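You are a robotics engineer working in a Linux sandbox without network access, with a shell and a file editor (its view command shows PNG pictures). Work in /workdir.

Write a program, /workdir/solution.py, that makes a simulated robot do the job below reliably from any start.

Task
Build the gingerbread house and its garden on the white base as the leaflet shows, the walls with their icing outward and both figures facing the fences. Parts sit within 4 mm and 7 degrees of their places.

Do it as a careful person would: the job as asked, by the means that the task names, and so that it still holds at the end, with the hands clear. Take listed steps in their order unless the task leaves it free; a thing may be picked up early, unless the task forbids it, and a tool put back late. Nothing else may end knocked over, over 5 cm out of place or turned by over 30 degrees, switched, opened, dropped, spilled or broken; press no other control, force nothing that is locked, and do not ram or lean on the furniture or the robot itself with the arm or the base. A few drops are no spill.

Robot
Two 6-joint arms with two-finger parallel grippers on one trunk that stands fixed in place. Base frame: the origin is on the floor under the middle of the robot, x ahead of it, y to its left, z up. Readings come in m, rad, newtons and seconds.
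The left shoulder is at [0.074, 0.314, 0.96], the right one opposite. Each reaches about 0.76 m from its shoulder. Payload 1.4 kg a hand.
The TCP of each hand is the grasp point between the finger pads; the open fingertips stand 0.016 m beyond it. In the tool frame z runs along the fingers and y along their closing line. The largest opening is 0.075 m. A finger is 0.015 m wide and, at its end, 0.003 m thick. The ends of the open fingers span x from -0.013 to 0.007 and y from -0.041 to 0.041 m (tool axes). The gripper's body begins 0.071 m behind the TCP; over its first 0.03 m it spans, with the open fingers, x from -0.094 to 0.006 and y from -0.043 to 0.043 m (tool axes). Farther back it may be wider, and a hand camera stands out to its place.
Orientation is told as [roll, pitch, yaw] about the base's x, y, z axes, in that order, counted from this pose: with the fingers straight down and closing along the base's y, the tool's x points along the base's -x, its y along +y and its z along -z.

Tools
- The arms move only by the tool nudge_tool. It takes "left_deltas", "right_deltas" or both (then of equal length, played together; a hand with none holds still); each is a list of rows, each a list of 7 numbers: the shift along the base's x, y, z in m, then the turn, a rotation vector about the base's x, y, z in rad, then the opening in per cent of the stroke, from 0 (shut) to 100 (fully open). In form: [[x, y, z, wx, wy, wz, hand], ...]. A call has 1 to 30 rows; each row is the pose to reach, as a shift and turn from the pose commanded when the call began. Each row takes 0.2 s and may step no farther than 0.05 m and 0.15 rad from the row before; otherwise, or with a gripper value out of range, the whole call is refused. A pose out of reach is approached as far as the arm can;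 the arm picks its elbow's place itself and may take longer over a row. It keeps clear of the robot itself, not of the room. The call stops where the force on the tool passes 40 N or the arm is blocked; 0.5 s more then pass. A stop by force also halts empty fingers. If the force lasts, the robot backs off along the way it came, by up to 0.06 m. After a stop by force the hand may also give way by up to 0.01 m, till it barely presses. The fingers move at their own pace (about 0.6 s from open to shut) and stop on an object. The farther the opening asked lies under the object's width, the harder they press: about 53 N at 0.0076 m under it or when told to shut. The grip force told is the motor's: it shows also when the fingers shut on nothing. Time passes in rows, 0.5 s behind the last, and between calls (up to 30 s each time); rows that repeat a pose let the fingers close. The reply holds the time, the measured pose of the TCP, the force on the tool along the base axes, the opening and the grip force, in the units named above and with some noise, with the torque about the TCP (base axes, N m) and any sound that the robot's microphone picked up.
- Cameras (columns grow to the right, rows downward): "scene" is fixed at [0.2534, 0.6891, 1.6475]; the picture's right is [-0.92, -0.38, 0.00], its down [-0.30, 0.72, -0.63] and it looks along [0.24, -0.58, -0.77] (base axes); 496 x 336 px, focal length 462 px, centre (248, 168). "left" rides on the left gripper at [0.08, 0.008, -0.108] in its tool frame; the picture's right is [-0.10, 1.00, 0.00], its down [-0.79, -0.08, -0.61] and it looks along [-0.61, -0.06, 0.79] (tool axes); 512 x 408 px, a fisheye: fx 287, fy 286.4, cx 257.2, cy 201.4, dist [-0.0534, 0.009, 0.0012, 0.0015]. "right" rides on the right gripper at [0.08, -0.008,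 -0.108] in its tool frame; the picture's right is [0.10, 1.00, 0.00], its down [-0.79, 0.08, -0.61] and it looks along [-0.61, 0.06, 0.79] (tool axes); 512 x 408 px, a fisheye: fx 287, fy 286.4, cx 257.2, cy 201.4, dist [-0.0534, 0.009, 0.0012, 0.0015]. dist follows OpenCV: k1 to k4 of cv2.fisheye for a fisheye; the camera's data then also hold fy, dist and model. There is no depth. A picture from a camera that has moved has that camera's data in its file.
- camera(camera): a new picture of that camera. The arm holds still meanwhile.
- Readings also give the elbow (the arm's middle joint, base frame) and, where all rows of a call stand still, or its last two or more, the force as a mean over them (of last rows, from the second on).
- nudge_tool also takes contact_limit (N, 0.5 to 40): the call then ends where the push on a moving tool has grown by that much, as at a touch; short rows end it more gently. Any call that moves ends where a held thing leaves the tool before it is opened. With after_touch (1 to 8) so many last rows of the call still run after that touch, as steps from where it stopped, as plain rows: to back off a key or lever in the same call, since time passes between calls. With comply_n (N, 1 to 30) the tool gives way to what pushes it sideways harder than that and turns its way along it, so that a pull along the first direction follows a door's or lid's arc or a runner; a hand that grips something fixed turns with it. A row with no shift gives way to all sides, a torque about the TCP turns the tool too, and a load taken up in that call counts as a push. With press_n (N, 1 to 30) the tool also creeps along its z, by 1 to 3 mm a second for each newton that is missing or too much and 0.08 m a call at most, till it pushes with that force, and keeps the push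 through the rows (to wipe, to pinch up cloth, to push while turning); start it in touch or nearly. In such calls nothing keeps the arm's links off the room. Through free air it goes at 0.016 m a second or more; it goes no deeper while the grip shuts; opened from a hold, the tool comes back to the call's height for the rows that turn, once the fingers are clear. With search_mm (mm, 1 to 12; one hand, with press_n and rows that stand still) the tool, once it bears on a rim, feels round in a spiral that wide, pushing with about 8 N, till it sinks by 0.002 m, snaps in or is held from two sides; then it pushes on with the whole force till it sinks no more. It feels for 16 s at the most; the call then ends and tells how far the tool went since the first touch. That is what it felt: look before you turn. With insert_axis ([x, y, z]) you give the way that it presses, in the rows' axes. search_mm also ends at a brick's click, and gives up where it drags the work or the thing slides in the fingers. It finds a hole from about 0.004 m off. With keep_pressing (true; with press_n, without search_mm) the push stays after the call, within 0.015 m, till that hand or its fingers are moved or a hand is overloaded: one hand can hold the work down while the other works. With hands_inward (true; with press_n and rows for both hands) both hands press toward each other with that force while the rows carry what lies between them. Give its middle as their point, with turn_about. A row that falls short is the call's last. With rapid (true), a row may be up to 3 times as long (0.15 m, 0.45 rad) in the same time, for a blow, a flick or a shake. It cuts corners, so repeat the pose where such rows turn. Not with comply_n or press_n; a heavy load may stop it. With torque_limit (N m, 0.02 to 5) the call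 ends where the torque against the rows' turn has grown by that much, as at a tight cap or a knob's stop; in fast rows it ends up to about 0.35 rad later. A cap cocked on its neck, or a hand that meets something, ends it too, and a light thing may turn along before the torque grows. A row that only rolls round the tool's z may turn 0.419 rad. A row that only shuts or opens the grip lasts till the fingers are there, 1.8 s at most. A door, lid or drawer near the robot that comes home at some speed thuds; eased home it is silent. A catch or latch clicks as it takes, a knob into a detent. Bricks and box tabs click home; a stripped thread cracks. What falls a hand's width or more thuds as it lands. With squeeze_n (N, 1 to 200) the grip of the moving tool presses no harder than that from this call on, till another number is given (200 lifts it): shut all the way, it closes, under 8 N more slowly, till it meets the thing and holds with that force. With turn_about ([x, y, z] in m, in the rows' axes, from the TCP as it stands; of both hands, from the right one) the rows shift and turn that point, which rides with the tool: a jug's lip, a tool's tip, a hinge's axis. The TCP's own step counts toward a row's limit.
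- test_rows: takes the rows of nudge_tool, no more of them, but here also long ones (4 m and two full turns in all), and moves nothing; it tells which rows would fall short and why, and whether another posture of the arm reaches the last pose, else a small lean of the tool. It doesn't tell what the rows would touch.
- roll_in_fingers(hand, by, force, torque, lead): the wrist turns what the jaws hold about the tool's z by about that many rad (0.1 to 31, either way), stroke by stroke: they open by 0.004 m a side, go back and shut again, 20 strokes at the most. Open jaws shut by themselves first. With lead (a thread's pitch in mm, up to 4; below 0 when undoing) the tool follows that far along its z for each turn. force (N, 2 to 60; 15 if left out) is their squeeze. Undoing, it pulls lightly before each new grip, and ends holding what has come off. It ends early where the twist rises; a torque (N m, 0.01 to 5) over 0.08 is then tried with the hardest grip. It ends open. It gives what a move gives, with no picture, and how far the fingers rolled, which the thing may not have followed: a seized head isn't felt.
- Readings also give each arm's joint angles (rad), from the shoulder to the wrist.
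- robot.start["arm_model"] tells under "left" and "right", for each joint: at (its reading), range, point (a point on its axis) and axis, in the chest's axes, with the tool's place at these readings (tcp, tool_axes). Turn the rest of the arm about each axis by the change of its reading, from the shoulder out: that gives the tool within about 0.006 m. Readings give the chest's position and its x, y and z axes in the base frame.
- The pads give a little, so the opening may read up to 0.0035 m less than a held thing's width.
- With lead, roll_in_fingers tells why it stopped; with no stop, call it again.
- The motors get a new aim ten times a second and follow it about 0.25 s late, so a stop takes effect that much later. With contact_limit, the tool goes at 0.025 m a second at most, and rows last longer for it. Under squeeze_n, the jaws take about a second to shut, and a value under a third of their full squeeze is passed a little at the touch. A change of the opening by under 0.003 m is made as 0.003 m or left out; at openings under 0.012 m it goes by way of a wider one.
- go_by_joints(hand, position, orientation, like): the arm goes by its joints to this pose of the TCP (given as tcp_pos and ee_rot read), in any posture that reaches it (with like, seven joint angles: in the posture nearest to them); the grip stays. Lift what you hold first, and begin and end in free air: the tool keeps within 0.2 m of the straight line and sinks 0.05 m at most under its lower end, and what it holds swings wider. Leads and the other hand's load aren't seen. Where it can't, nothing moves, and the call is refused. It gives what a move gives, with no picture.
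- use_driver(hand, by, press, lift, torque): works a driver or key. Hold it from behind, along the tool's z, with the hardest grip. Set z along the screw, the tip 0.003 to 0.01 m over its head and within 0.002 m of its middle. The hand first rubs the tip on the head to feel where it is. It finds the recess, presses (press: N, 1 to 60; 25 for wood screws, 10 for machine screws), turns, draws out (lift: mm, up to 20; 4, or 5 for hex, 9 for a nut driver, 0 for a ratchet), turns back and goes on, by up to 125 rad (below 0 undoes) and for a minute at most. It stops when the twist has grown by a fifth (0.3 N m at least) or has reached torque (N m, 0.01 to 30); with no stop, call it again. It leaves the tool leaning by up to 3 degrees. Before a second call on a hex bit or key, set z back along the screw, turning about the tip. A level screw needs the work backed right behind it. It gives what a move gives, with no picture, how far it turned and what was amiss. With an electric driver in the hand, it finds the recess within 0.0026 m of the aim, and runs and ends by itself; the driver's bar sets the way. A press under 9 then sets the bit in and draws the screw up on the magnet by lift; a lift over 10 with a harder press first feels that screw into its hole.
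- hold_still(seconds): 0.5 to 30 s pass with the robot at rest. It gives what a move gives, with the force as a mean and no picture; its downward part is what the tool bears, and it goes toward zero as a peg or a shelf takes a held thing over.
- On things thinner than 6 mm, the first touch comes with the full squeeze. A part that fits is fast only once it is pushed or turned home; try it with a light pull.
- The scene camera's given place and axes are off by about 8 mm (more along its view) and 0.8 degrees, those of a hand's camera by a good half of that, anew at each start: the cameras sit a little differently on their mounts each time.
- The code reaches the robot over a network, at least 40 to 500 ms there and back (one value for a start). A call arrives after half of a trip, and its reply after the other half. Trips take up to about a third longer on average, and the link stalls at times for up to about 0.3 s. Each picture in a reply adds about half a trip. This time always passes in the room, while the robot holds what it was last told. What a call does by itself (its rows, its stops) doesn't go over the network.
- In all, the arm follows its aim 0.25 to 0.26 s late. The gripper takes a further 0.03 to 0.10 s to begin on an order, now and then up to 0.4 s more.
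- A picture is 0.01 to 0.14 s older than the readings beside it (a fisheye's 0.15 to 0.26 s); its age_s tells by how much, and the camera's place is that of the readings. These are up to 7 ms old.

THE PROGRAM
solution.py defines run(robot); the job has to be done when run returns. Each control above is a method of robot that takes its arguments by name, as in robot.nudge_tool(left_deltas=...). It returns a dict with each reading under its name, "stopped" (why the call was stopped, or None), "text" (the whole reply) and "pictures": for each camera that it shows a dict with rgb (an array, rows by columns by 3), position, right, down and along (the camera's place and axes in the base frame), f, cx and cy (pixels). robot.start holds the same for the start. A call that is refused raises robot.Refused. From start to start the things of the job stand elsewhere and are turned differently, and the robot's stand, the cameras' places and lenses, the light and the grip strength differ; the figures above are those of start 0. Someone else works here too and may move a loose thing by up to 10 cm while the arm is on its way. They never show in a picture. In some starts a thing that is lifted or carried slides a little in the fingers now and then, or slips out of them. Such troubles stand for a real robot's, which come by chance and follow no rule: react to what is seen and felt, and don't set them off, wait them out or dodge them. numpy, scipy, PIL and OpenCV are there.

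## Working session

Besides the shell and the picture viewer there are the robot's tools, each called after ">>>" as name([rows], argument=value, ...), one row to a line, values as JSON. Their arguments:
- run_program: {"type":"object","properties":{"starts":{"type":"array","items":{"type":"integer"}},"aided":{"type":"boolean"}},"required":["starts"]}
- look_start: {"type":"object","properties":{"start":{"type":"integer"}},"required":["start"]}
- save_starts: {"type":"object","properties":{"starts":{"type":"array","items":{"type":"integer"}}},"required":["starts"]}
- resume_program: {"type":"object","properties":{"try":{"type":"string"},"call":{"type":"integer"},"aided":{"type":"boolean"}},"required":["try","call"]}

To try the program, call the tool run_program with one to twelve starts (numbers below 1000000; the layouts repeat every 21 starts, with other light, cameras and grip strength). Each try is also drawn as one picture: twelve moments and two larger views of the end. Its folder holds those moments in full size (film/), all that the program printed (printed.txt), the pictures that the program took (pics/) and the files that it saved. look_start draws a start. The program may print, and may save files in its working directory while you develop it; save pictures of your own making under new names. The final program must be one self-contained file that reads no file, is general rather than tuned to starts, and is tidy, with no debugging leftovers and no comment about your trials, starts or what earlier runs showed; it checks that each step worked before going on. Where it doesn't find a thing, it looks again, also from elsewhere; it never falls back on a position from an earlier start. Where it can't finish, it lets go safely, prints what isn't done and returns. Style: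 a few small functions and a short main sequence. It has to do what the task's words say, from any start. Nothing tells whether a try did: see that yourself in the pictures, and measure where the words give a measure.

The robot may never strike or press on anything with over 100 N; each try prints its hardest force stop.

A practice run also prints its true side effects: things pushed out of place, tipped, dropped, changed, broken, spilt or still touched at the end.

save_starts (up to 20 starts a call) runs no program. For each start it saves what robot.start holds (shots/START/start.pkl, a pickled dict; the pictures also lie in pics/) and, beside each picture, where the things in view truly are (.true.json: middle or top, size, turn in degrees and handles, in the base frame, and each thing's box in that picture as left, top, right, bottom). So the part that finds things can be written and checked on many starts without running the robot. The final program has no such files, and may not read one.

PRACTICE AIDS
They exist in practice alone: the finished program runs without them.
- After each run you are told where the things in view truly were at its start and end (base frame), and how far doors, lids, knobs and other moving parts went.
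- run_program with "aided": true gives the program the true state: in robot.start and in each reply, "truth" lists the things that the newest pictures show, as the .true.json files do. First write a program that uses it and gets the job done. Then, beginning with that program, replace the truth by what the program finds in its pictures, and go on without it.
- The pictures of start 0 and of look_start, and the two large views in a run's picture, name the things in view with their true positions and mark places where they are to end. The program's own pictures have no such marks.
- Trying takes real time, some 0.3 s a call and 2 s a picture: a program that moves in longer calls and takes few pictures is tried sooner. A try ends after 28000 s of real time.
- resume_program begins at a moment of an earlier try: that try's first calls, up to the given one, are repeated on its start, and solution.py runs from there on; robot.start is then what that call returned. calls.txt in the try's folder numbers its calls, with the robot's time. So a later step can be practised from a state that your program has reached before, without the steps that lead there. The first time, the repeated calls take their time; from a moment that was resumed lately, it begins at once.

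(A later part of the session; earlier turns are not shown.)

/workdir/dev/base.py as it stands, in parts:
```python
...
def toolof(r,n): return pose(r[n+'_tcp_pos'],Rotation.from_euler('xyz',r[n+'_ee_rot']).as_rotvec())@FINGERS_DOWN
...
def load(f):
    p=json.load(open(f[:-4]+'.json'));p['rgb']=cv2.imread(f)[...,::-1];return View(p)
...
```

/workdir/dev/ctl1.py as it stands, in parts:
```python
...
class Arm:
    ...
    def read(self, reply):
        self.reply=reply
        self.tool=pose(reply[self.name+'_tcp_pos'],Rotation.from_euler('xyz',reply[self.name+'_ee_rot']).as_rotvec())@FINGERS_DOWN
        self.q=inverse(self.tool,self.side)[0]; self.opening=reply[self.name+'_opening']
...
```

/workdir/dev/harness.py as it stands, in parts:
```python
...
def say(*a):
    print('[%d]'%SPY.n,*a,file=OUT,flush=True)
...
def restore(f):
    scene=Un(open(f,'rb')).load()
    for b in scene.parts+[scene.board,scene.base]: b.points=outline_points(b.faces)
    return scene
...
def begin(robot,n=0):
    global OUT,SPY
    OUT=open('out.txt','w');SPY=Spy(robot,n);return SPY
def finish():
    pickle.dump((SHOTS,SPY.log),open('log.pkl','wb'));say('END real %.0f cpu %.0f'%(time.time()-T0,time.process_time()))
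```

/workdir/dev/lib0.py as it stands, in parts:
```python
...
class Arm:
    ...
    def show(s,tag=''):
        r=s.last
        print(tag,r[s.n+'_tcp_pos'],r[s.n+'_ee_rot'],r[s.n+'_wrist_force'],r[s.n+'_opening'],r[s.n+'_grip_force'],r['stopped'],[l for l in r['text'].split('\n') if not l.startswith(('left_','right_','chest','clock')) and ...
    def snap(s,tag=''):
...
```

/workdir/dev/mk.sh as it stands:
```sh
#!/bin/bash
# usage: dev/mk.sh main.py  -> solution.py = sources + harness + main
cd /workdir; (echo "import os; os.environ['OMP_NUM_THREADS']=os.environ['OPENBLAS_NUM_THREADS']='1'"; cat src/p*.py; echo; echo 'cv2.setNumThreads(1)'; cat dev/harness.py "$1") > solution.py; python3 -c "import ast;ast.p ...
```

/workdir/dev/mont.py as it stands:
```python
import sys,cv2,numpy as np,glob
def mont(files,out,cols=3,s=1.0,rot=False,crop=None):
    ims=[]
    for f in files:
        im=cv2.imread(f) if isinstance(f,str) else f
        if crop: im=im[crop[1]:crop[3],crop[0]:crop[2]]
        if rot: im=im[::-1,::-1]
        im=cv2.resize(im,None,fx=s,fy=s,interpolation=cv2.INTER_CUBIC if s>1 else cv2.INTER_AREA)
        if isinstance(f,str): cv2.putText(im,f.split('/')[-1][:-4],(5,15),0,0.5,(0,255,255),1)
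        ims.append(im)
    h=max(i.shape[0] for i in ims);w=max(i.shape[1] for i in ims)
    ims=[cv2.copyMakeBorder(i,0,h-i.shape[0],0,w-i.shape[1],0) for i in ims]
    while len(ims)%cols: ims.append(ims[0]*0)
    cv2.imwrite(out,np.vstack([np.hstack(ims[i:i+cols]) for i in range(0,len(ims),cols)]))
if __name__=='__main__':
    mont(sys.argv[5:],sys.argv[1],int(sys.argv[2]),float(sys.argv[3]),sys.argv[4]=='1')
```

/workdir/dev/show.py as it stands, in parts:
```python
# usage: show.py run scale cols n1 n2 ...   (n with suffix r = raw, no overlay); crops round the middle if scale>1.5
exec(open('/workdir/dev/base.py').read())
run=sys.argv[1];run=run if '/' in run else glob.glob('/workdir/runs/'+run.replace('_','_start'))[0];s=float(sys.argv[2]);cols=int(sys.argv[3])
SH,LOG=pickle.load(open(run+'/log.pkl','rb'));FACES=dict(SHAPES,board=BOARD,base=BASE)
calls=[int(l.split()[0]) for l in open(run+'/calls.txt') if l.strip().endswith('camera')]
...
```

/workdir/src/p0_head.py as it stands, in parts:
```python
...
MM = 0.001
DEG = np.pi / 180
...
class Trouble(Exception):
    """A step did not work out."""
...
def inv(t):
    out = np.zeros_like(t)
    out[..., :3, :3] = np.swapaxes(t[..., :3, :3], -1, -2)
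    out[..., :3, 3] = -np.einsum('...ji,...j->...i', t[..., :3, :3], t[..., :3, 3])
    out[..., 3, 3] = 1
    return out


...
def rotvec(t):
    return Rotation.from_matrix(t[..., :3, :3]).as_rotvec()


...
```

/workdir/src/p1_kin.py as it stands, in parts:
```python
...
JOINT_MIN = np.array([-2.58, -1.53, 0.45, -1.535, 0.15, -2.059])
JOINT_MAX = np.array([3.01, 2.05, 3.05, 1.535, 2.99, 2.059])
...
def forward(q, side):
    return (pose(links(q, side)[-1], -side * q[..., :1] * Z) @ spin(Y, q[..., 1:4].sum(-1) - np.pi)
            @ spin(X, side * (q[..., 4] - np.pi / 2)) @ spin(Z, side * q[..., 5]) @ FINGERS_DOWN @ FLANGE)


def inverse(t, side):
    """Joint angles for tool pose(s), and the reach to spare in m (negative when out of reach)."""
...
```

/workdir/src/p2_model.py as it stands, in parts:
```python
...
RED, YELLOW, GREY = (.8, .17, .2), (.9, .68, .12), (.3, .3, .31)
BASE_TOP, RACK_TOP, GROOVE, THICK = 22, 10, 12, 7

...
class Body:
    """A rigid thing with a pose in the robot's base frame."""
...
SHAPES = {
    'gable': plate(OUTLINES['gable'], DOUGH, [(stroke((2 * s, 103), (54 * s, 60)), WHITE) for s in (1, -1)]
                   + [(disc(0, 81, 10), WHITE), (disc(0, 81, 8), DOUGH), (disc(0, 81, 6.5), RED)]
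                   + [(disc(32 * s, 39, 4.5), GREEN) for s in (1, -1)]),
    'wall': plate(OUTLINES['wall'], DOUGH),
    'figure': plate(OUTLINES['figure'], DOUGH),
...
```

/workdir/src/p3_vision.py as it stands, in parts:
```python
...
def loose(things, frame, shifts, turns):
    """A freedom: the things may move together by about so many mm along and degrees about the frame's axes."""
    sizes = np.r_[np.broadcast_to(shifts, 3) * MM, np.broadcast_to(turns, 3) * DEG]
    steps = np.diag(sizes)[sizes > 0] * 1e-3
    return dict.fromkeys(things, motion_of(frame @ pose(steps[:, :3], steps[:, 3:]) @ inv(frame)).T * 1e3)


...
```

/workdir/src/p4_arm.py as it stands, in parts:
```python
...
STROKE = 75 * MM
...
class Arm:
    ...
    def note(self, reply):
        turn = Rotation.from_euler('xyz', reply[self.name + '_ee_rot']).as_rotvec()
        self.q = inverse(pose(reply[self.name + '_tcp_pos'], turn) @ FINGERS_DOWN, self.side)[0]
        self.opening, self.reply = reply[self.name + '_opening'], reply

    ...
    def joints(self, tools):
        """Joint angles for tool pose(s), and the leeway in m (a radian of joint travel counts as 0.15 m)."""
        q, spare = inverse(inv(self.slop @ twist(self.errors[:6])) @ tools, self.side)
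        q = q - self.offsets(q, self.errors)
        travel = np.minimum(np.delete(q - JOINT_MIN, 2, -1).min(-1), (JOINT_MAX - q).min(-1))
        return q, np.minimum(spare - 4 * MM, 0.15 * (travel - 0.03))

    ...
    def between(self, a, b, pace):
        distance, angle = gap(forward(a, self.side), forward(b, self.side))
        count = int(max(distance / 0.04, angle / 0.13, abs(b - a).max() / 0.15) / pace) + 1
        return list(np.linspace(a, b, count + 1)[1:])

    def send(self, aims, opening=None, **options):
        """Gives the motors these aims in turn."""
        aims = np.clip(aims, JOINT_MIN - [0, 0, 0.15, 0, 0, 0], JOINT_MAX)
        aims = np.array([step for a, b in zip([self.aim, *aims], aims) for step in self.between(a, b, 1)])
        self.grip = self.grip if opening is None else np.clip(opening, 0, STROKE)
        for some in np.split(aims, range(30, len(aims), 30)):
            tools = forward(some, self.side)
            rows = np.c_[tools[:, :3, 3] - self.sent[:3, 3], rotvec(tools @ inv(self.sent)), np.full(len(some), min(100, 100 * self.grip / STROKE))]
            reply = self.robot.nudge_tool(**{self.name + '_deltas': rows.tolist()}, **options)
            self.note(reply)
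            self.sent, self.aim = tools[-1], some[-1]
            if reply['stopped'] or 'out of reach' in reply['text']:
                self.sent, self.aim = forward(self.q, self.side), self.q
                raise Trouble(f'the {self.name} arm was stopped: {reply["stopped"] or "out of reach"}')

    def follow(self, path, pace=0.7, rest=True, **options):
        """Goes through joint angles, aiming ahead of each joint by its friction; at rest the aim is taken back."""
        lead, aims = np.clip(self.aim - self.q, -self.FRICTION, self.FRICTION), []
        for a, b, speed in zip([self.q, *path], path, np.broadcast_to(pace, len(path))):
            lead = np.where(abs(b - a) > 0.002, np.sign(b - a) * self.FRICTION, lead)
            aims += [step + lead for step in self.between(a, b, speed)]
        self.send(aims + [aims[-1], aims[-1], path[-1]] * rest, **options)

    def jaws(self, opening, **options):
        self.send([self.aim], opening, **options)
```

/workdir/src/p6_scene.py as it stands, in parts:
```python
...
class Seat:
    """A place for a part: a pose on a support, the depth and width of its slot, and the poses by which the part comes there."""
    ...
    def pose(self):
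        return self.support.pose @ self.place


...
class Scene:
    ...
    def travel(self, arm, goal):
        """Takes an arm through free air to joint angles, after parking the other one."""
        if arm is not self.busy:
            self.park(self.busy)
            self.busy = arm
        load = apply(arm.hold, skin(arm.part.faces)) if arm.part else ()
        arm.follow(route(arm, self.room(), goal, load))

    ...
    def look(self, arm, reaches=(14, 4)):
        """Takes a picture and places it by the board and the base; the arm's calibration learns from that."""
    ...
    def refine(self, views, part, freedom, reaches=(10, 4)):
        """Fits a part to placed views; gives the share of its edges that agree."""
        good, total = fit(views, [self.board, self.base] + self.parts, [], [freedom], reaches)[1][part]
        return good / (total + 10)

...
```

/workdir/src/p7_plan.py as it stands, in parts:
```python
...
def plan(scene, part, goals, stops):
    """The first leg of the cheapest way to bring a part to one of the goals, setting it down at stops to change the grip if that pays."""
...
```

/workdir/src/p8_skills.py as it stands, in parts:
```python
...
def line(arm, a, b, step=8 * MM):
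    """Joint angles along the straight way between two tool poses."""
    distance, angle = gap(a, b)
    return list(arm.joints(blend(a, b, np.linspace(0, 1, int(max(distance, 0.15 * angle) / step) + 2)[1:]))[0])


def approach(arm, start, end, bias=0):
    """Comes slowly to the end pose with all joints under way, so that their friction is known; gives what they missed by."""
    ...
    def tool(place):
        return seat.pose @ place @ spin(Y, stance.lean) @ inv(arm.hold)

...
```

View /workdir/tmp/m.png

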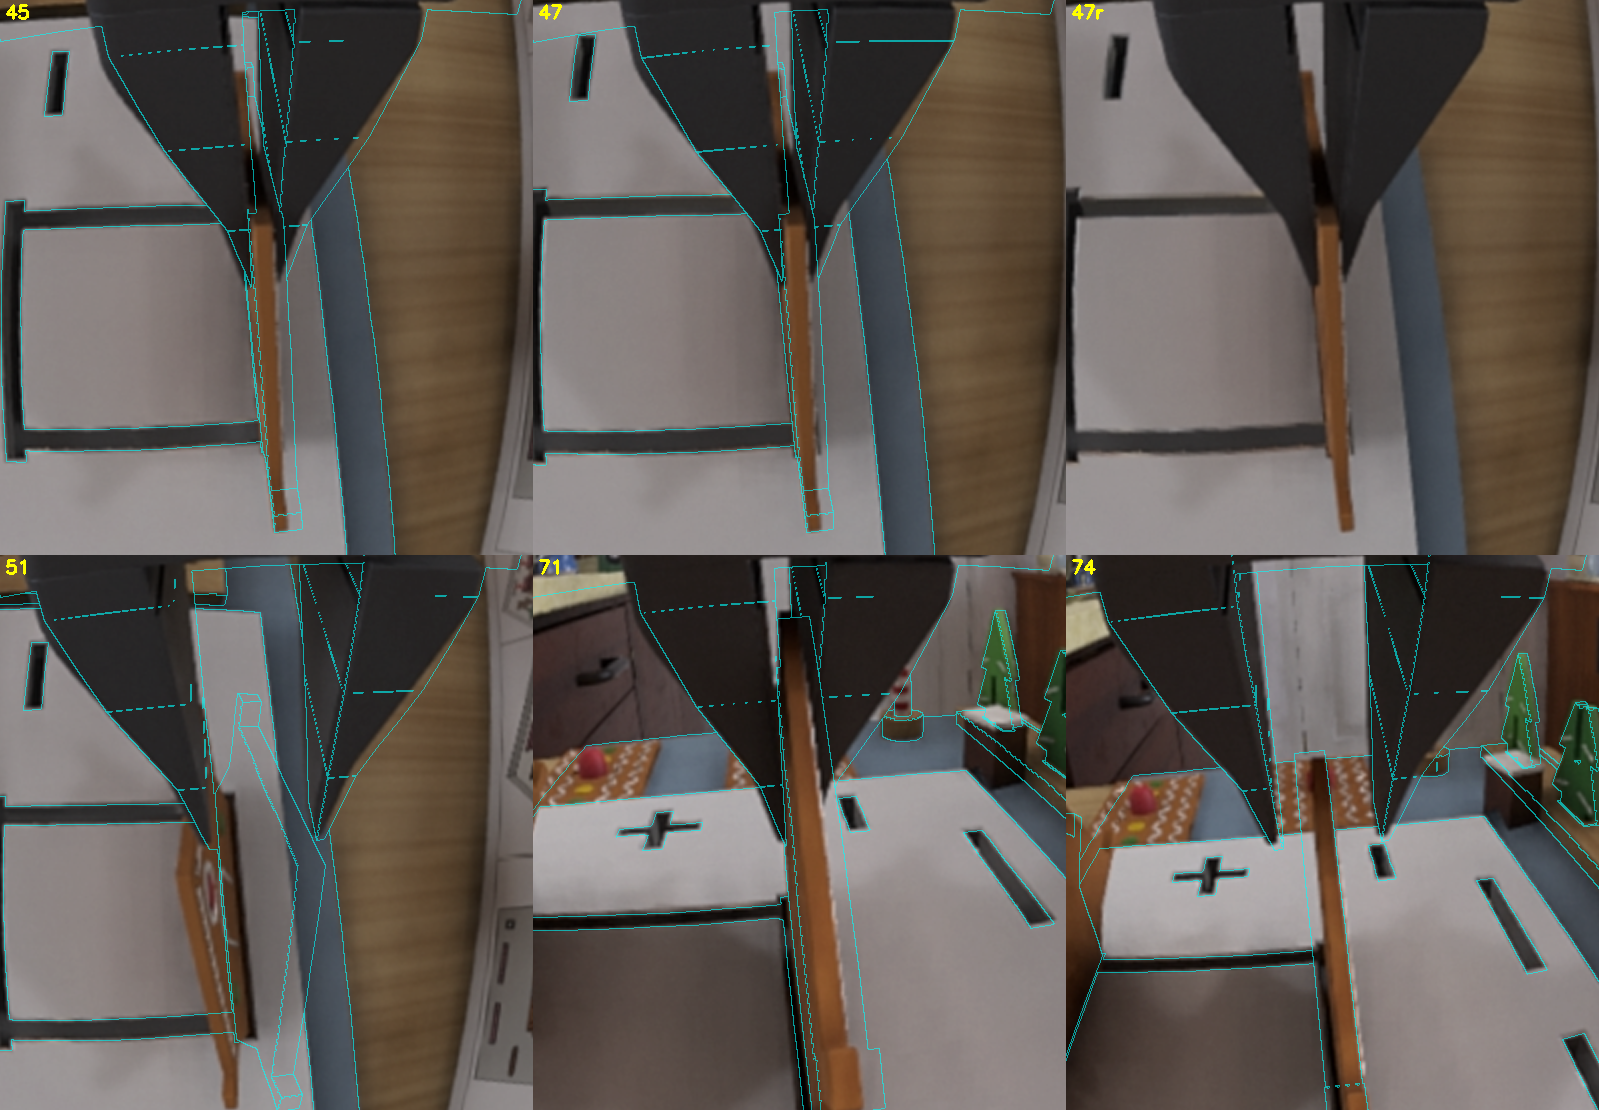

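```bash
cd /workdir; sed -i 's/BASE_TOP, RACK_TOP, GROOVE, THICK = 22, 10, 12, 7/BASE_TOP, RACK_TOP, GROOVE, THICK = 22, 10, 14, 7/' src/p2_model.py
cat >> dev/harness.py <<'E'
def desc(l):
    g=l.grip;return '%s c%.1f tilt%3d cam%s lean %d/%d open %d/%d to %s'%(l.arm.name[0],l.cost,np.degrees(np.arccos(-g[2,2])),'dn' if g[2,0]<0 else 'up',round(l.source.lean/DEG),round(l.target.lean/DEG),l.source.opening/MM,l.target.opening/MM,(l.target.seat.place[:2,3]*1e3).round())
E
cat > dev/m2.py <<'E'
def run(robot):
    robot=begin(robot,27)
    try:
        S=restore('/workdir/runs/013_start11/ck_27.pkl')
        for k,p in(('roof',pose((.4384,-.2475,.752),Z*90*DEG)),('chimney',pose((.3454,-.1935,.752),Z*-9*DEG))):
            b=Body(k,SHAPES[k],p);b.seat=Seat(S.board,inv(S.board.pose)@p);S.parts.append(b)
        for i in (3,5,6,8,10,11,12):
            part=S.parts[i];l=plan(S,part,[part.seat],[]);arm=l.arm;st=l.source;say(part.name,desc(l))
            back=pose(-Z*45*MM)
            S.travel(arm,arm.joints(part.seat.pose@st.cage@back)[0]);arm.jaws(st.opening)
            say(S.refine([S.look(arm)],part,loose([part],part.pose,2,2)));bias=0
            cage=part.pose@st.cage
            for _ in range(2): bias+=approach(arm,cage@back,cage,bias)
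            o=[]
            for n in(3,5,7,9,11,13,15,18,21,24,28,34):
                arm.send([arm.q]*4,0,squeeze_n=n);o.append('%d:%.1f/%.1f'%(n,arm.opening*1e3,arm.reply[arm.name+'_grip_force']))
            say(' '.join(o))
            arm.jaws(st.opening);arm.follow(line(arm,arm.tool,arm.tool@back),0.4)
    except Exception: say(traceback.format_exc())
    finally: finish()
E
dev/mk.sh dev/m2.py
cat > tmp/j.py <<'E'
exec(open('/workdir/dev/base.py').read())
run=glob.glob('/workdir/runs/'+sys.argv[1].replace('_','_start'))[0];SH,LOG=pickle.load(open(run+'/log.pkl','rb'))
st=pickle.load(open('/workdir/shots/%d/start.pkl'%(int(run.split('start')[1])),'rb'))
sent={n:toolof(st,n) for n in('left','right')};q0={n:inverse(sent[n],s)[0] for n,s in(('left',1),('right',-1))}
for n,kw,r in LOG:
    nm='left' if 'left_deltas' in kw else 'right';s=1 if nm=='left' else -1;rows=np.array(kw[nm+'_deltas'])
    T=pose(turn=rows[:,3:6])@sent[nm];T[:,:3,3]=sent[nm][:3,3]+rows[:,:3];sent[nm]=T[-1];A=inverse(T,s)[0];q=inverse(toolof(r,nm),s)[0]
    if int(sys.argv[2])<=n<=int(sys.argv[3]) and len(A)>3: print(n,len(A),'q',q.round(1),'last move',(A[-2]-A[max(0,len(A)-9)])*1e3,'lag to lead',(A[-2]-q)*1e3,'to rest',(A[-1]-q)*1e3,'F',r[nm+'_wrist_force'])
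E
python3 tmp/j.py 013_11 37 84 | cut -d' ' -f1,2,9-
```

```text
37 13 2. ] last move [  -5.5   58.     7.4  -73.6 -107.2  343.2] lag to lead [ -4.5  10.5  -1.7  -8.7 -12.1   7.6] to rest [ -0.5  -7.5 -14.7  -3.7  -6.1   2.6] F [-0.9, 0.0, -1.0]
39 14  2. ] last move [  8.    8.   28.7 -32.8   8.    8. ] lag to lead [  6.4  17.1   7.9 -13.1   6.5   8.4] to rest [ 2.4 -0.9 -5.1 -8.1  0.5  3.4] F [-0.4, 0.6, -1.0]
41 14  2. ] last move [  8.    8.   28.7 -32.8   8.    8. ] lag to lead [  6.2  12.6   9.2 -10.4   4.    1.9] to rest [ 2.2 -5.4 -3.8 -5.4 -2.  -3.1] F [7.2, -2.2, -0.5]
43 14  2. ] last move [  8.    8.   28.7 -32.8   8.    8. ] lag to lead [  9.4   6.   10.7 -15.3   4.3  13.6] to rest [  5.4 -12.   -2.3 -10.3  -1.7   8.6] F [-5.6, 2.2, -1.8]
45 15  2. ] last move [  8.    8.   29.6 -33.2   8.    8. ] lag to lead [  5.8  11.9  18.8 -19.8   4.7   8.3] to rest [  1.8  -6.1   5.8 -14.8  -1.3   3.3] F [-5.7, 1.2, -1.4]
47 11 1.  2. ] last move [  0.   14.5  34.9 -49.5   0.    0. ] lag to lead [  5.4   9.9  27.8 -25.2  -0.1   3. ] to rest [  1.6  -8.1  14.8 -20.2   5.9  -0.4] F [0.8, -0.2, -1.1]
50 9 1.  1.9] last move [-35.6 -52.1 -49.2 101.1  -6.2 -40.2] lag to lead [ -4.4 -32.    2.9  -2.5  -2.6  -9.3] to rest [ -0.4 -14.   15.9  -7.5  -5.5  -4.3] F [3.0, -1.1, 0.0]
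52 30 0.9  1.4  1.2 -0.8] last move [ -49.9  -35.3    1.9   63.4   30.5 -670.4] lag to lead [ -1.2 -15.7   4.8  -4.2  -2.5  82.3] to rest [ -8.3 -20.7   5.1   4.9   1.9 -13.4] F [9.0, -0.7, 1.2]
53 12  0.9  1.4  1.2 -1.5] last move [ -20.6   67.4   35.3  -64.2   13.1 -286.4] lag to lead [-5.4 22.8 -2.7 -5.3  4.2 -7.6] to rest [ -1.4   4.8 -15.7  -0.3  -1.8  -2.6] F [-4.0, 0.3, -1.3]
56 19  1.   1.2  1.2 -1.5] last move [  7.9   5.   38.8 -43.4  -5.    8.4] lag to lead [ 0.5 11.4 16.7 -8.4 -6.7  4.4] to rest [-3.5 -6.6  3.7 -3.4 -0.7 -0.6] F [4.8, 0.4, 0.0]
57 20 1.   1.2  1.2 -1.5] last move [  7.9   5.   38.8 -43.4  -5.    8.4] lag to lead [  4.   14.6  10.5 -11.3  -9.6   7.3] to rest [ 0.  -3.4 -2.5 -6.3 -3.6  2.3] F [-2.4, -0.2, -0.9]
58 20 1.   1.2  1.2 -1.5] last move [  7.9   5.   38.8 -43.4  -5.    8.4] lag to lead [  4.5  14.2  18.9 -10.   -9.7   7.5] to rest [ 0.5 -3.8  5.9 -5.  -3.7  2.5] F [2.6, 0.8, -0.3]
61 8 0.9  1.3  1.2 -1.5] last move [  0.1  -7.3 -88.1  95.4   0.    0.1] lag to lead [ -0.3 -30.2  -8.    7.7  -6.2  -2.4] to rest [ -1.1 -12.2   5.    2.7  -1.5  -1.4] F [-1.4, -0.5, -0.7]
62 16 1.   1.1  1.3 -0.9] last move [ 219.7  -29.6   68.2 -119.6   25.5  233.2] lag to lead [  2.9 -21.8  -2.7  -2.6   4.9   1.6] to rest [ -1.1  -3.8 -15.7   2.4  -1.1  -3.4] F [-0.1, -0.5, -0.9]
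64 12 1.1  1.   1.2 -0.9] last move [  8.    8.   30.  -33.8   8.    8. ] lag to lead [  8.1   6.   19.  -21.5   8.1   9.6] to rest [  4.1 -12.    6.  -16.5   2.1   4.6] F [-1.0, 1.0, -1.6]
66 13 1.1  1.   1.3 -0.9] last move [  8.    8.   30.8 -34.1   8.    8. ] lag to lead [  5.2  10.3   9.9 -10.6   6.8   5.9] to rest [ 1.2 -7.7 -3.1 -5.6  0.8  0.9] F [-1.1, 0.9, -1.9]
68 13 1.1  1.   1.3 -0.9] last move [  8.    8.   30.9 -34.1   8.    8. ] lag to lead [  6.3  10.5  12.4 -13.5   5.5   6.1] to rest [ 2.3 -7.5 -0.6 -8.5 -0.5  1.1] F [-0.3, 0.3, -1.8]
70 12 1.1  1.   1.3 -0.9] last move [  0.1   8.4  29.2 -37.7   0.    0.1] lag to lead [ -1.2  34.   36.6 -41.1  -1.1  -2.5] to rest [ -3.   16.   23.6 -36.1  -1.1  -3.9] F [-0.4, -0.6, 5.2]
71 14 1.1  1.   1.3 -0.9] last move [  8.    8.   31.  -34.2   8.    8. ] lag to lead [  4.2   2.9  11.4 -12.6   8.4   6.8] to rest [  0.2 -15.1  -1.6  -7.6   2.4   1.8] F [0.2, 0.8, -0.9]
73 14 1.1  1.   1.3 -0.9] last move [  8.    8.   30.9 -34.1   8.    8. ] lag to lead [  6.8   7.1  12.6 -12.3   7.2  10. ] to rest [  2.8 -10.9  -0.4  -7.3   1.2   5. ] F [-3.8, 3.3, -2.0]
75 12 1.1  1.   1.3 -0.9] last move [  0.1   9.1  31.5 -40.7   0.    0.1] lag to lead [  4.5  30.7  42.9 -51.9  -1.6  -4.6] to rest [  1.6  12.7  29.9 -46.9  -3.8  -9.2] F [0.3, -1.5, 5.0]
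76 14 1.1  1.   1.3 -0.9] last move [  8.    8.   30.9 -34.1   8.    8. ] lag to lead [  7.4   6.4  22.1 -20.4   6.4   3.6] to rest [  3.4 -11.6   9.1 -15.4   0.4  -1.4] F [-4.5, 3.1, -1.2]
78 12 1.1  1.   1.3 -0.9] last move [  0.1   9.2  32.3 -41.6   0.    0.1] lag to lead [  3.5  36.1  24.4 -31.9  -0.4  -5.4] to rest [ -0.1  18.1  11.4 -26.9  -2.3  -5.2] F [-2.1, 0.5, 4.8]
79 14 1.1  1.   1.3 -0.9] last move [  8.    8.   30.7 -34.1   8.    8. ] lag to lead [  9.5   8.8  10.5 -11.2   7.7  10. ] to rest [ 5.5 -9.2 -2.5 -6.2  1.7  5. ] F [-5.2, 2.8, -1.2]
81 9 1.1  1.   1.3 -0.9] last move [  0.2  11.5  42.3 -54.    0.    0.2] lag to lead [  0.7  24.6  42.9 -43.6  -0.4  -4.2] to rest [ -2.3   6.6  29.9 -38.6  -2.3  -8.3] F [-1.8, 0.7, 4.1]
82 14 1.1  1.   1.3 -0.9] last move [  8.    8.   30.8 -34.1   8.    8. ] lag to lead [  7.5   6.1  21.8 -18.7   8.7   9.1] to rest [  3.5 -11.9   8.8 -13.7   2.7   4.1] F [0.9, 0.7, -1.6]
84 12 1.1  1.   1.3 -0.9] last move [  0.1   9.   31.6 -40.6   0.    0.1] lag to lead [  2.8  27.7  36.3 -44.4  -1.4  -1.6] to rest [ -0.9   9.7  23.3 -39.4  -5.8  -6.6] F [1.1, 0.5, 4.2]
```

>>> resume_program(try="013_start11", call=27)

```text
start 11: the program ran to its end; ended at 346 s after 136 calls; force stops 0; side effects: ginger roof0 broken; ginger fence0 broken; picture: runs/014_start11/film.png
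truly, at the start (base frame, m): gingerbread gable middle [0.535, 0.245, 0.807], turned -90.0 degrees; gingerbread wall middle [0.425, 0.245, 0.784], turned -90.0 degrees; gingerbread roof panel middle [0.437, -0.248, 0.764], turned 0.0 degrees; gingerbread figure middle [0.31, 0.287, 0.787], turned -90.0 degrees; wafer fence middle [0.28, 0.055, 0.772], turned -90.0 degrees; gingerbread gable middle [0.48, 0.245, 0.807], turned -90.0 degrees; gingerbread wall middle [0.37, 0.245, 0.784], turned -90.0 degrees; gingerbread roof panel middle [0.567, -0.23, 0.764], turned -71.0 degrees; gingerbread figure middle [0.31, 0.203, 0.787], turned -90.0 degrees; wafer fence middle [0.28, -0.055, 0.772], turned -90.0 degrees; chocolate chimney middle [0.344, -0.194, 0.772], turned 81.0 degrees; forked tree half middle [0.28, -0.165, 0.792], turned -90.0 degrees; pointed tree half middle [0.28, -0.268, 0.799], turned -90.0 degrees; peppermint stick middle [0.35, -0.285, 0.787], turned -90.0 degrees; pastry board middle [0.42, 0.0, 0.754], turned -90.0 degrees; grooved house base middle [0.46, 0.0, 0.763], turned -90.0 degrees
truly, at the end (base frame, m): gingerbread gable middle [0.535, 0.245, 0.807], turned -90.0 degrees; gingerbread wall middle [0.425, 0.245, 0.784], turned -90.0 degrees; gingerbread roof panel middle [0.438, -0.248, 0.764], turned 0.0 degrees; wafer fence middle [0.281, 0.055, 0.772], turned -91.0 degrees; gingerbread gable middle [0.48, 0.245, 0.807], turned -90.0 degrees; gingerbread wall middle [0.37, 0.245, 0.784], turned -90.0 degrees; gingerbread roof panel middle [0.567, -0.23, 0.764], turned -71.0 degrees; gingerbread figure middle [0.31, 0.203, 0.787], turned -90.0 degrees; wafer fence middle [0.28, -0.055, 0.772], turned -90.0 degrees; chocolate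 chimney middle [0.344, -0.193, 0.772], turned 81.0 degrees; forked tree half middle [0.281, -0.165, 0.792], turned -90.0 degrees; pointed tree half middle [0.28, -0.268, 0.799], turned -90.0 degrees; peppermint stick middle [0.35, -0.285, 0.787], turned -90.0 degrees; grooved house base middle [0.46, 0.0, 0.763], turned -90.0 degrees; pastry board middle [0.42, 0.0, 0.754], turned -90.0 degrees
```

```bash
cd /workdir; cat runs/014_start11/out.txt
```

```text
[27] wall l c3.0 tilt  9 camdn lean 0/0 open 25/25 to [-90. 245.]
[31] 0.5769230769230769
[45] 3:6.0/27.8 5:6.0/7.8 7:6.0/7.9 9:6.0/8.0 11:6.0/7.3 13:5.7/14.1 15:5.7/13.7 18:5.7/14.2 21:5.5/19.5 24:5.5/24.8 28:5.5/24.8 34:4.9/28.7
[47] figure l c3.0 tilt  4 camdn lean 0/0 open 25/25 to [-150.  287.]
[50] 0.5076923076923077
[64] 3:6.5/12.7 5:5.5/5.9 7:5.5/6.2 9:5.5/6.1 11:5.2/9.6 13:5.2/9.6 15:5.2/14.5 18:5.2/14.9 21:4.9/19.5 24:4.9/25.1 28:4.9/24.8 34:4.9/30.3
[66] fence l c3.0 tilt  4 camdn lean 0/0 open 25/25 to [-180.   55.]
[69] 0.6571428571428571
[83] 3:6.0/33.2 5:4.7/4.8 7:4.7/5.5 9:4.4/9.1 11:4.4/9.7 13:4.4/9.5 15:4.4/14.3 18:4.4/14.4 21:3.9/19.1 24:3.4/22.4 28:2.9/24.2 34:2.6/29.9
[85] forked tree r c3.0 tilt  4 camdn lean 0/0 open 25/25 to [-180. -165.]
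[89] 0.47297297297297297
[103] 3:6.0/24.7 5:6.2/7.3 7:6.2/6.9 9:6.2/7.3 11:6.0/10.0 13:6.0/9.9 15:6.0/14.5 18:6.0/15.2 21:6.0/19.3 24:5.7/24.8 28:5.7/24.8 34:5.2/28.7
[105] stick r c3.0 tilt  9 camdn lean 0/0 open 30/30 to [-110. -285.]
[108] 0.3230769230769231
[122] 3:11.7/2.4 5:8.6/28.6 7:8.6/28.6 9:8.6/28.3 11:8.6/28.2 13:8.6/27.6 15:8.6/28.0 18:8.6/28.3 21:8.6/28.5 24:8.6/28.0 28:8.6/28.1 34:8.1/28.2
[124] roof r c3.0 tilt  9 camdn lean 0/0 open 37/37 to [ -25. -248.]
[128] 0.8778625954198473
[142] 3:19.5/1.5 5:18.5/5.3 7:18.5/5.1 9:18.5/5.9 11:17.9/8.4 13:17.7/13.0 15:17.7/13.1 18:17.4/19.0 21:17.4/19.0 24:16.9/22.9 28:16.6/24.2 34:16.1/27.9
[144] chimney r c3.0 tilt  4 camdn lean 0/0 open 48/48 to [-118. -193.]
[147] 0.7191011235955056
[161] 3:30.2/0.6 5:29.6/6.6 7:29.6/5.9 9:29.6/5.8 11:29.4/9.9 13:29.4/9.6 15:29.4/13.8 18:29.4/14.2 21:29.1/19.2 24:29.1/24.7 28:29.1/24.9 34:28.9/30.1
[163] END real 312 cpu 8
```

```bash
cd /workdir; python3 - <<'E'
import pickle
for run,ns in(('013_start11',range(32,38)),('013_start14',range(33,37)),('013_start3',range(32,37)),('014_start11',[33,34,35,71,72,73,110,111,112,113])):
    SH,LOG=pickle.load(open(f'runs/{run}/log.pkl','rb'))
    for n,kw,r in LOG:
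        nm='left' if 'left_deltas' in kw else 'right'
        if n in ns: print(run,n,len(kw[nm+'_deltas']),kw.get('squeeze_n'),round(kw[nm+'_deltas'][-1][-1]),r['clock'],r[nm+'_opening'],r[nm+'_grip_force'],[l for l in r['text'].split('\n') if not any(k in l for k in('left_','right_','clock','chest'))])
E
```

```text
013_start11 32 19 None 33 102.4 0.0252 0.1 ["left joints allow a turn about the tool's z of: [0.873, -3.316]"]
013_start11 33 1 None 0 103.4 0.0039 50.8 ["left joints allow a turn about the tool's z of: [0.873, -3.316]"]
013_start11 34 1 None 0 104.2 0.0031 50.9 ["left joints allow a turn about the tool's z of: [0.873, -3.316]"]
013_start11 35 8 None 0 106.4 0.0029 50.5 ["left joints allow a turn about the tool's z of: [0.873, -0.698]"]
013_start11 36 30 None 0 113.4 0.0029 50.7 ["left joints allow a turn about the tool's z of: [0.349, -0.698]"]
013_start11 37 13 None 0 116.6 0.0029 51.0 ["left joints allow a turn about the tool's z of: [0.349, 0.0]"]
013_start14 33 22 None 33 108.8 0.025 0.1 ["left joints allow a turn about the tool's z of: [0.698, -0.873]"]
013_start14 34 1 None 0 109.9 0.0038 54.0 ["left joints allow a turn about the tool's z of: [0.698, -0.873]"]
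013_start14 35 1 None 0 110.8 0.0032 54.1 ["left joints allow a turn about the tool's z of: [0.698, -0.873]"]
013_start14 36 7 None 0 113.0 0.0032 54.8 ["left joints allow a turn about the tool's z of: [0.698, -0.349]"]
013_start3 32 18 None 32 113.0 0.0243 2.6 ["left joints allow a turn about the tool's z of: [0.873, -0.349]"]
013_start3 33 19 None 32 117.8 0.0243 2.8 ["left joints allow a turn about the tool's z of: [0.873, -0.349]"]
013_start3 34 9 None 20 120.6 0.0155 1.5 ["left joints allow a turn about the tool's z of: [0.873, -0.349]"]
013_start3 35 1 None 0 121.9 0.0 41.6 ["left joints allow a turn about the tool's z of: [0.873, -0.349]"]
013_start3 36 1 None 0 123.1 0.0 41.6 ["left joints allow a turn about the tool's z of: [0.873, -0.349]"]
014_start11 33 18 None 33 105.3 0.0252 0.0 ["left joints allow a turn about the tool's z of: [0.698, -3.665]"]
014_start11 34 4 3 0 106.7 0.006 27.8 ["left joints allow a turn about the tool's z of: [0.698, -3.491]"]
014_start11 35 4 5 0 108.1 0.006 7.8 ["left joints allow a turn about the tool's z of: [0.698, -3.491]"]
014_start11 71 18 None 33 172.9 0.025 0.0 ["left joints allow a turn about the tool's z of: [1.396, -2.793]"]
014_start11 72 4 3 0 174.3 0.006 33.2 ["left joints allow a turn about the tool's z of: [1.396, -2.793]"]
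014_start11 73 4 5 0 175.7 0.0047 4.8 ["left joints allow a turn about the tool's z of: [1.396, -2.793]"]
014_start11 110 19 None 40 250.7 0.0304 0.1 ["right joints allow a turn about the tool's z of: [4.014, -0.175]"]
014_start11 111 4 3 0 252.1 0.0117 2.4 ["right joints allow a turn about the tool's z of: [4.189, -0.175]"]
014_start11 112 4 5 0 254.0 0.0086 28.6 ["right joints allow a turn about the tool's z of: [4.014, -0.175]"]
014_start11 113 4 7 0 255.4 0.0086 28.6 ["right joints allow a turn about the tool's z of: [4.014, -0.175]"]
```

```bash
cd /workdir; cat > dev/m2.py <<'E'
def run(robot):
    robot=begin(robot,27)
    try:
        S=restore('/workdir/runs/013_start11/ck_27.pkl')
        for k,p in(('roof',pose((.4384,-.2475,.752),Z*90*DEG)),):
            b=Body(k,SHAPES[k],p);b.seat=Seat(S.board,inv(S.board.pose)@p);S.parts.append(b)
        for i,mode in ((3,'both'),(6,'pos'),(7,'sq'),(11,'both')):
            part=S.parts[i];l=plan(S,part,[part.seat],[]);arm=l.arm;st=l.source;say(part.name,desc(l))
            back=pose(-Z*45*MM)
            S.travel(arm,arm.joints(part.seat.pose@st.cage@back)[0]);arm.jaws(st.opening,squeeze_n=200)
            say(S.refine([S.look(arm)],part,loose([part],part.pose,2,2)));bias=0
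            cage=part.pose@st.cage
            for _ in range(1): bias+=approach(arm,cage@back,cage,bias)
            def rd(): return '%.1f/%.1f(%.1fs)'%(arm.opening*1e3,arm.reply[arm.name+'_grip_force'],arm.reply['clock'])
            if mode!='sq':
                for under in(1.5,2.5,3,2.5):
                    o=[rd()];arm.jaws(l.width-under*MM);o.append(rd());arm.jaws(l.width-under*MM);o.append(rd());say('pos',under,*o);arm.jaws(l.width+8*MM)
            if mode!='pos':
                for n in(9,12,9):
                    o=[rd()];arm.jaws(0,squeeze_n=n);o.append(rd());arm.jaws(0);o.append(rd());say('sq',n,*o);arm.jaws(l.width+8*MM)
            arm.jaws(st.opening);arm.follow(line(arm,arm.tool,arm.tool@back),0.4)
    except Exception: say(traceback.format_exc())
    finally: finish()
E
dev/mk.sh dev/m2.py
```

```text
(no output)
```

>>> resume_program(try="013_start11", call=27)

```text
start 11: the program ran to its end; ended at 102 s after 6 calls; force stops 0; side effects: ginger wall1 is still touched; picture: runs/015_start11/film.png
truly, at the start (base frame, m): gingerbread gable middle [0.535, 0.245, 0.807], turned -90.0 degrees; gingerbread wall middle [0.425, 0.245, 0.784], turned -90.0 degrees; gingerbread roof panel middle [0.437, -0.248, 0.764], turned 0.0 degrees; gingerbread figure middle [0.31, 0.287, 0.787], turned -90.0 degrees; wafer fence middle [0.28, 0.055, 0.772], turned -90.0 degrees; gingerbread gable middle [0.48, 0.245, 0.807], turned -90.0 degrees; gingerbread wall middle [0.37, 0.245, 0.784], turned -90.0 degrees; gingerbread roof panel middle [0.567, -0.23, 0.764], turned -71.0 degrees; gingerbread figure middle [0.31, 0.203, 0.787], turned -90.0 degrees; wafer fence middle [0.28, -0.055, 0.772], turned -90.0 degrees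; chocolate chimney middle [0.344, -0.194, 0.772], turned 81.0 degrees; forked tree half middle [0.28, -0.165, 0.792], turned -90.0 degrees; pointed tree half middle [0.28, -0.268, 0.799], turned -90.0 degrees; peppermint stick middle [0.35, -0.285, 0.787], turned -90.0 degrees; pastry board middle [0.42, 0.0, 0.754], turned -90.0 degrees; grooved house base middle [0.46, 0.0, 0.763], turned -90.0 degrees
truly, at the end (base frame, m): gingerbread gable middle [0.535, 0.245, 0.807], turned -90.0 degrees; gingerbread wall middle [0.425, 0.245, 0.784], turned -90.0 degrees; gingerbread roof panel middle [0.437, -0.248, 0.764], turned 0.0 degrees; gingerbread figure middle [0.31, 0.287, 0.787], turned -90.0 degrees; wafer fence middle [0.28, 0.055, 0.772], turned -90.0 degrees; gingerbread gable middle [0.48, 0.245, 0.807], turned -90.0 degrees; gingerbread wall middle [0.37, 0.245, 0.784], turned -90.0 degrees; gingerbread roof panel middle [0.567, -0.23, 0.764], turned -71.0 degrees; gingerbread figure middle [0.31, 0.203, 0.787], turned -90.0 degrees; wafer fence middle [0.28, -0.055, 0.772], turned -90.0 degrees; chocolate chimney middle [0.344, -0.194, 0.772], turned 81.0 degrees; forked tree half middle [0.28, -0.165, 0.792], turned -90.0 degrees; pointed tree half middle [0.28, -0.268, 0.799], turned -90.0 degrees; peppermint stick middle [0.35, -0.285, 0.787], turned -90.0 degrees; pastry board middle [0.42, 0.0, 0.754], turned -90.0 degrees; grooved house base middle [0.46, 0.0, 0.763], turned -90.0 degrees
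```

```bash
cd /workdir; cat runs/015_start11/out.txt
```

```text
[27] wall l c3.0 tilt  9 camdn lean 0/0 open 25/25 to [-90. 245.]
[31] 0.5569620253164557
[33] STOPPED stopped in row 1 (left hand): the held thing left the tool; the commanded pose is now the measured one
[33] Traceback (most recent call last):
  File "solution.py", line 1070, in run
    o=[rd()];arm.jaws(l.width-under*MM);o.append(rd());arm.jaws(l.width-under*MM);o.append(rd());say('pos',under,*o);arm.jaws(l.width+8*MM)
             ~~~~~~~~^^^^^^^^^^^^^^^^^^
  File "solution.py", line 614, in jaws
    self.send([self.aim], opening, **options)
    ~~~~~~~~~^^^^^^^^^^^^^^^^^^^^^^^^^^^^^^^^
  File "solution.py", line 603, in send
    raise Trouble(f'the {self.name} arm was stopped: {reply["stopped"] or "out of reach"}')
<run_path>.Trouble: the left arm was stopped: stopped in row 1 (left hand): the held thing left the tool; the commanded pose is now the measured one

[33] END real 12 cpu 2
```

```bash
cd /workdir; python3 - <<'E'
s=open('src/p4_arm.py').read()
a=s.index("    def send(");b=s.index("    def follow(")
s=s[:a]+'''    def send(self, aims, opening=None, **options):
        """Gives the motors these aims in turn. Losing touch with a thing matters only when it is carried."""
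        aims = np.clip(aims, JOINT_MIN - [0, 0, 0.15, 0, 0, 0], JOINT_MAX)
        aims = np.array([step for a, b in zip([self.aim, *aims], aims) for step in self.between(a, b, 1)])
        self.grip = self.grip if opening is None else np.clip(opening, 0, STROKE)
        tools = forward(aims[:30], self.side)
        rows = np.c_[tools[:, :3, 3] - self.sent[:3, 3], rotvec(tools @ inv(self.sent)), np.full(len(tools), min(100, 100 * self.grip / STROKE))]
        reply = self.robot.nudge_tool(**{self.name + '_deltas': rows.tolist()}, **options)
        self.note(reply)
        self.sent, self.aim, rest = tools[-1], aims[:30][-1], aims[30:]
        if reply['stopped'] or 'out of reach' in reply['text']:
            self.sent, self.aim = forward(self.q, self.side), self.q
            if self.part or 'left the tool' not in (reply['stopped'] or ''):
                raise Trouble(f'the {self.name} arm was stopped: {reply["stopped"] or "out of reach"}')
            rest = aims[abs(aims - self.q).max(1).argmin():]
        if len(rest):
            self.send(rest, **options)

'''+s[b:]
open('src/p4_arm.py','w').write(s)
E
dev/mk.sh dev/m2.py
```

```text
(no output)
```

>>> resume_program(try="013_start11", call=27)

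```text
start 11: the program ran to its end; ended at 224 s after 92 calls; force stops 0; side effects: ginger roof0 broken; picture: runs/016_start11/film.png
truly, at the start (base frame, m): gingerbread gable middle [0.535, 0.245, 0.807], turned -90.0 degrees; gingerbread wall middle [0.425, 0.245, 0.784], turned -90.0 degrees; gingerbread roof panel middle [0.437, -0.248, 0.764], turned 0.0 degrees; gingerbread figure middle [0.31, 0.287, 0.787], turned -90.0 degrees; wafer fence middle [0.28, 0.055, 0.772], turned -90.0 degrees; gingerbread gable middle [0.48, 0.245, 0.807], turned -90.0 degrees; gingerbread wall middle [0.37, 0.245, 0.784], turned -90.0 degrees; gingerbread roof panel middle [0.567, -0.23, 0.764], turned -71.0 degrees; gingerbread figure middle [0.31, 0.203, 0.787], turned -90.0 degrees; wafer fence middle [0.28, -0.055, 0.772], turned -90.0 degrees; chocolate chimney middle [0.344, -0.194, 0.772], turned 81.0 degrees; forked tree half middle [0.28, -0.165, 0.792], turned -90.0 degrees; pointed tree half middle [0.28, -0.268, 0.799], turned -90.0 degrees; peppermint stick middle [0.35, -0.285, 0.787], turned -90.0 degrees; pastry board middle [0.42, 0.0, 0.754], turned -90.0 degrees; grooved house base middle [0.46, 0.0, 0.763], turned -90.0 degrees
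truly, at the end (base frame, m): gingerbread gable middle [0.535, 0.245, 0.807], turned -90.0 degrees; gingerbread wall middle [0.425, 0.245, 0.784], turned -90.0 degrees; gingerbread roof panel middle [0.434, -0.249, 0.764], turned -2.0 degrees; wafer fence middle [0.28, 0.055, 0.772], turned -91.0 degrees; gingerbread gable middle [0.48, 0.245, 0.807], turned -90.0 degrees; gingerbread roof panel middle [0.567, -0.23, 0.764], turned -71.0 degrees; wafer fence middle [0.279, -0.055, 0.772], turned -91.0 degrees; chocolate chimney middle [0.344, -0.194, 0.772], turned 81.0 degrees; forked tree half middle [0.28, -0.165, 0.792], turned -90.0 degrees; pointed tree half middle [0.28, -0.268, 0.799], turned -90.0 degrees; peppermint stick middle [0.35, -0.285, 0.787], turned -90.0 degrees; grooved house base middle [0.46, 0.0, 0.763], turned -90.0 degrees; pastry board middle [0.42, 0.0, 0.754], turned -90.0 degrees; gingerbread house leaflet middle [0.777, 0.021, 0.873], turned -93.0 degrees
```

```bash
cd /workdir; cat runs/016_start11/out.txt | cut -c1-100
```

```text
[27] wall l c3.0 tilt  9 camdn lean 0/0 open 25/25 to [-90. 245.]
[31] 0.6625
[33] STOPPED stopped in row 1 (left hand): the held thing left the tool; the commanded pose is now t
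[35] pos 1.5 25.2/0.2(100.9s) 4.4/34.1(102.9s) 4.4/33.8(103.7s)
[38] pos 2.5 15.3/0.1(104.7s) 4.9/1.8(106.5s) 4.9/2.4(107.3s)
[41] pos 3 15.1/0.1(108.3s) 4.9/4.2(109.3s) 4.9/4.1(110.1s)
[44] pos 2.5 14.8/0.0(110.9s) 4.7/5.7(111.9s) 4.7/5.1(112.7s)
[47] sq 9 14.8/0.0(113.7s) 4.4/12.8(115.6s) 4.4/12.8(116.4s)
[50] sq 12 15.3/0.1(117.4s) 4.2/16.1(118.8s) 4.2/16.1(119.7s)
[53] sq 9 15.1/0.0(120.7s) 4.2/17.8(122.1s) 4.2/17.2(122.9s)
[56] fence l c3.0 tilt  4 camdn lean 0/0 open 25/25 to [-180.   55.]
[59] 0.6712328767123288
[61] STOPPED stopped in row 1 (left hand): the held thing left the tool; the commanded pose is now t
[63] pos 1.5 25.2/0.0(136.3s) 6.0/0.2(138.2s) 6.0/0.0(139.1s)
[66] pos 2.5 15.1/0.0(139.9s) 4.7/2.7(140.9s) 4.7/2.6(141.7s)
[69] pos 3 14.8/0.1(142.7s) 4.7/5.4(143.7s) 4.7/5.4(144.5s)
[72] pos 2.5 14.6/0.0(145.5s) 5.2/0.1(146.3s) 5.2/0.1(147.1s)
[75] fence l c3.0 tilt  4 camdn lean 0/0 open 25/25 to [-180.  -55.]
[78] 0.5774647887323944
[81] sq 9 25.2/0.0(160.2s) 6.2/9.5(162.0s) 6.2/9.9(162.8s)
[84] sq 12 15.3/0.0(163.8s) 4.9/9.6(165.5s) 4.9/9.1(166.3s)
[87] sq 9 14.8/0.1(167.3s) 4.4/10.4(169.2s) 4.4/11.0(170.1s)
[90] roof r c3.0 tilt  9 camdn lean 0/0 open 37/37 to [ -25. -248.]
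[94] 0.8914728682170543
[96] STOPPED stopped in row 1 (right hand): the held thing left the tool; the commanded pose is now 
[98] pos 1.5 36.9/0.0(192.8s) 16.9/0.2(195.1s) 16.9/0.1(195.9s)
[101] pos 2.5 27.0/0.0(196.9s) 16.1/0.7(197.9s) 16.1/0.5(198.7s)
[104] pos 3 27.3/0.1(199.7s) 16.1/0.6(205.3s) 16.1/0.5(206.2s)
[107] pos 2.5 27.3/0.1(207.2s) 16.4/0.4(208.2s) 16.4/0.1(209.0s)
[110] sq 9 27.3/0.1(210.0s) 14.8/9.6(211.6s) 14.8/9.6(212.4s)
[113] sq 12 26.8/0.0(213.2s) 14.8/9.5(214.8s) 14.8/9.8(215.6s)
[116] sq 9 26.8/0.0(216.6s) 14.8/10.2(218.2s) 14.8/10.1(219.0s)
[119] END real 113 cpu 5
```

```bash
cd /workdir; cat > dev/m2.py <<'E'
def run(robot):
    robot=begin(robot,27)
    try:
        S=restore('/workdir/runs/013_start11/ck_27.pkl')
        for k,p in(('roof',pose((.4384,-.2475,.752),Z*90*DEG)),('roof',pose((.5684,-.229,.752),Z*19*DEG))):
            b=Body(k,SHAPES[k],p);b.seat=Seat(S.board,inv(S.board.pose)@p);S.parts.append(b)
        for i,mode in ((6,'pos'),(7,'sq'),(11,'sq'),(12,'pos')):
            part=S.parts[i];l=plan(S,part,[part.seat],[]);arm=l.arm;st=l.source;say(part.name,mode)
            back=pose(-Z*45*MM)
            S.travel(arm,arm.joints(part.seat.pose@st.cage@back)[0]);arm.jaws(st.opening,squeeze_n=200)
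            S.refine([S.look(arm)],part,loose([part],part.pose,2,2));bias=0
            cage=part.pose@st.cage
            for _ in range(2): bias+=approach(arm,cage@back,cage,bias)
            def rd(): return '%.1f/%.1f(%.1fs)'%(arm.opening*1e3,arm.reply[arm.name+'_grip_force'],arm.reply['clock'])
            for rep in range(6):
                o=[rd()]
                if mode=='pos':
                    arm.jaws(l.width+2.5*MM);o.append(rd());arm.jaws(l.width-2.5*MM);o.append(rd())
                else: arm.jaws(0,squeeze_n=7);o.append(rd())
                arm.jaws(arm.grip);o.append(rd());say(*o);arm.jaws(st.opening)
            arm.follow(line(arm,arm.tool,arm.tool@back),0.4)
    except Exception: say(traceback.format_exc())
    finally: finish()
E
dev/mk.sh dev/m2.py
```

```text
(no output)
```

>>> resume_program(try="013_start11", call=27)

```text
start 11: the program ran to its end; ended at 263 s after 111 calls; force stops 0; side effects: ginger fence1 broken; picture: runs/017_start11/film.png
truly, at the start (base frame, m): gingerbread gable middle [0.535, 0.245, 0.807], turned -90.0 degrees; gingerbread wall middle [0.425, 0.245, 0.784], turned -90.0 degrees; gingerbread roof panel middle [0.437, -0.248, 0.764], turned 0.0 degrees; gingerbread figure middle [0.31, 0.287, 0.787], turned -90.0 degrees; wafer fence middle [0.28, 0.055, 0.772], turned -90.0 degrees; gingerbread gable middle [0.48, 0.245, 0.807], turned -90.0 degrees; gingerbread wall middle [0.37, 0.245, 0.784], turned -90.0 degrees; gingerbread roof panel middle [0.567, -0.23, 0.764], turned -71.0 degrees; gingerbread figure middle [0.31, 0.203, 0.787], turned -90.0 degrees; wafer fence middle [0.28, -0.055, 0.772], turned -90.0 degrees; chocolate chimney middle [0.344, -0.194, 0.772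], turned 81.0 degrees; forked tree half middle [0.28, -0.165, 0.792], turned -90.0 degrees; pointed tree half middle [0.28, -0.268, 0.799], turned -90.0 degrees; peppermint stick middle [0.35, -0.285, 0.787], turned -90.0 degrees; pastry board middle [0.42, 0.0, 0.754], turned -90.0 degrees; grooved house base middle [0.46, 0.0, 0.763], turned -90.0 degrees
truly, at the end (base frame, m): gingerbread gable middle [0.535, 0.245, 0.807], turned -90.0 degrees; gingerbread wall middle [0.425, 0.245, 0.784], turned -90.0 degrees; gingerbread roof panel middle [0.44, -0.247, 0.764], turned 1.0 degrees; wafer fence middle [0.28, 0.054, 0.772], turned -91.0 degrees; gingerbread gable middle [0.48, 0.245, 0.807], turned -90.0 degrees; gingerbread roof panel middle [0.57, -0.229, 0.764], turned -71.0 degrees; wafer fence middle [0.28, -0.056, 0.772], turned -91.0 degrees; chocolate chimney middle [0.344, -0.194, 0.772], turned 81.0 degrees; forked tree half middle [0.28, -0.165, 0.792], turned -90.0 degrees; pointed tree half middle [0.28, -0.268, 0.799], turned -90.0 degrees; peppermint stick middle [0.35, -0.285, 0.787], turned -90.0 degrees; grooved house base middle [0.46, 0.0, 0.763], turned -90.0 degrees; pastry board middle [0.42, 0.0, 0.754], turned -90.0 degrees; gingerbread house leaflet middle [0.777, 0.021, 0.873], turned -93.0 degrees; linen top drawer middle [0.784, -0.615, 0.754], slid to -0.0 (shut 0.0, open 0.23)
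truly, parts that move: linen top drawer slides from 0 (shut) to 230 (open) mm: -0 at the start, -0 to -0 on the way, -0 at the end
```

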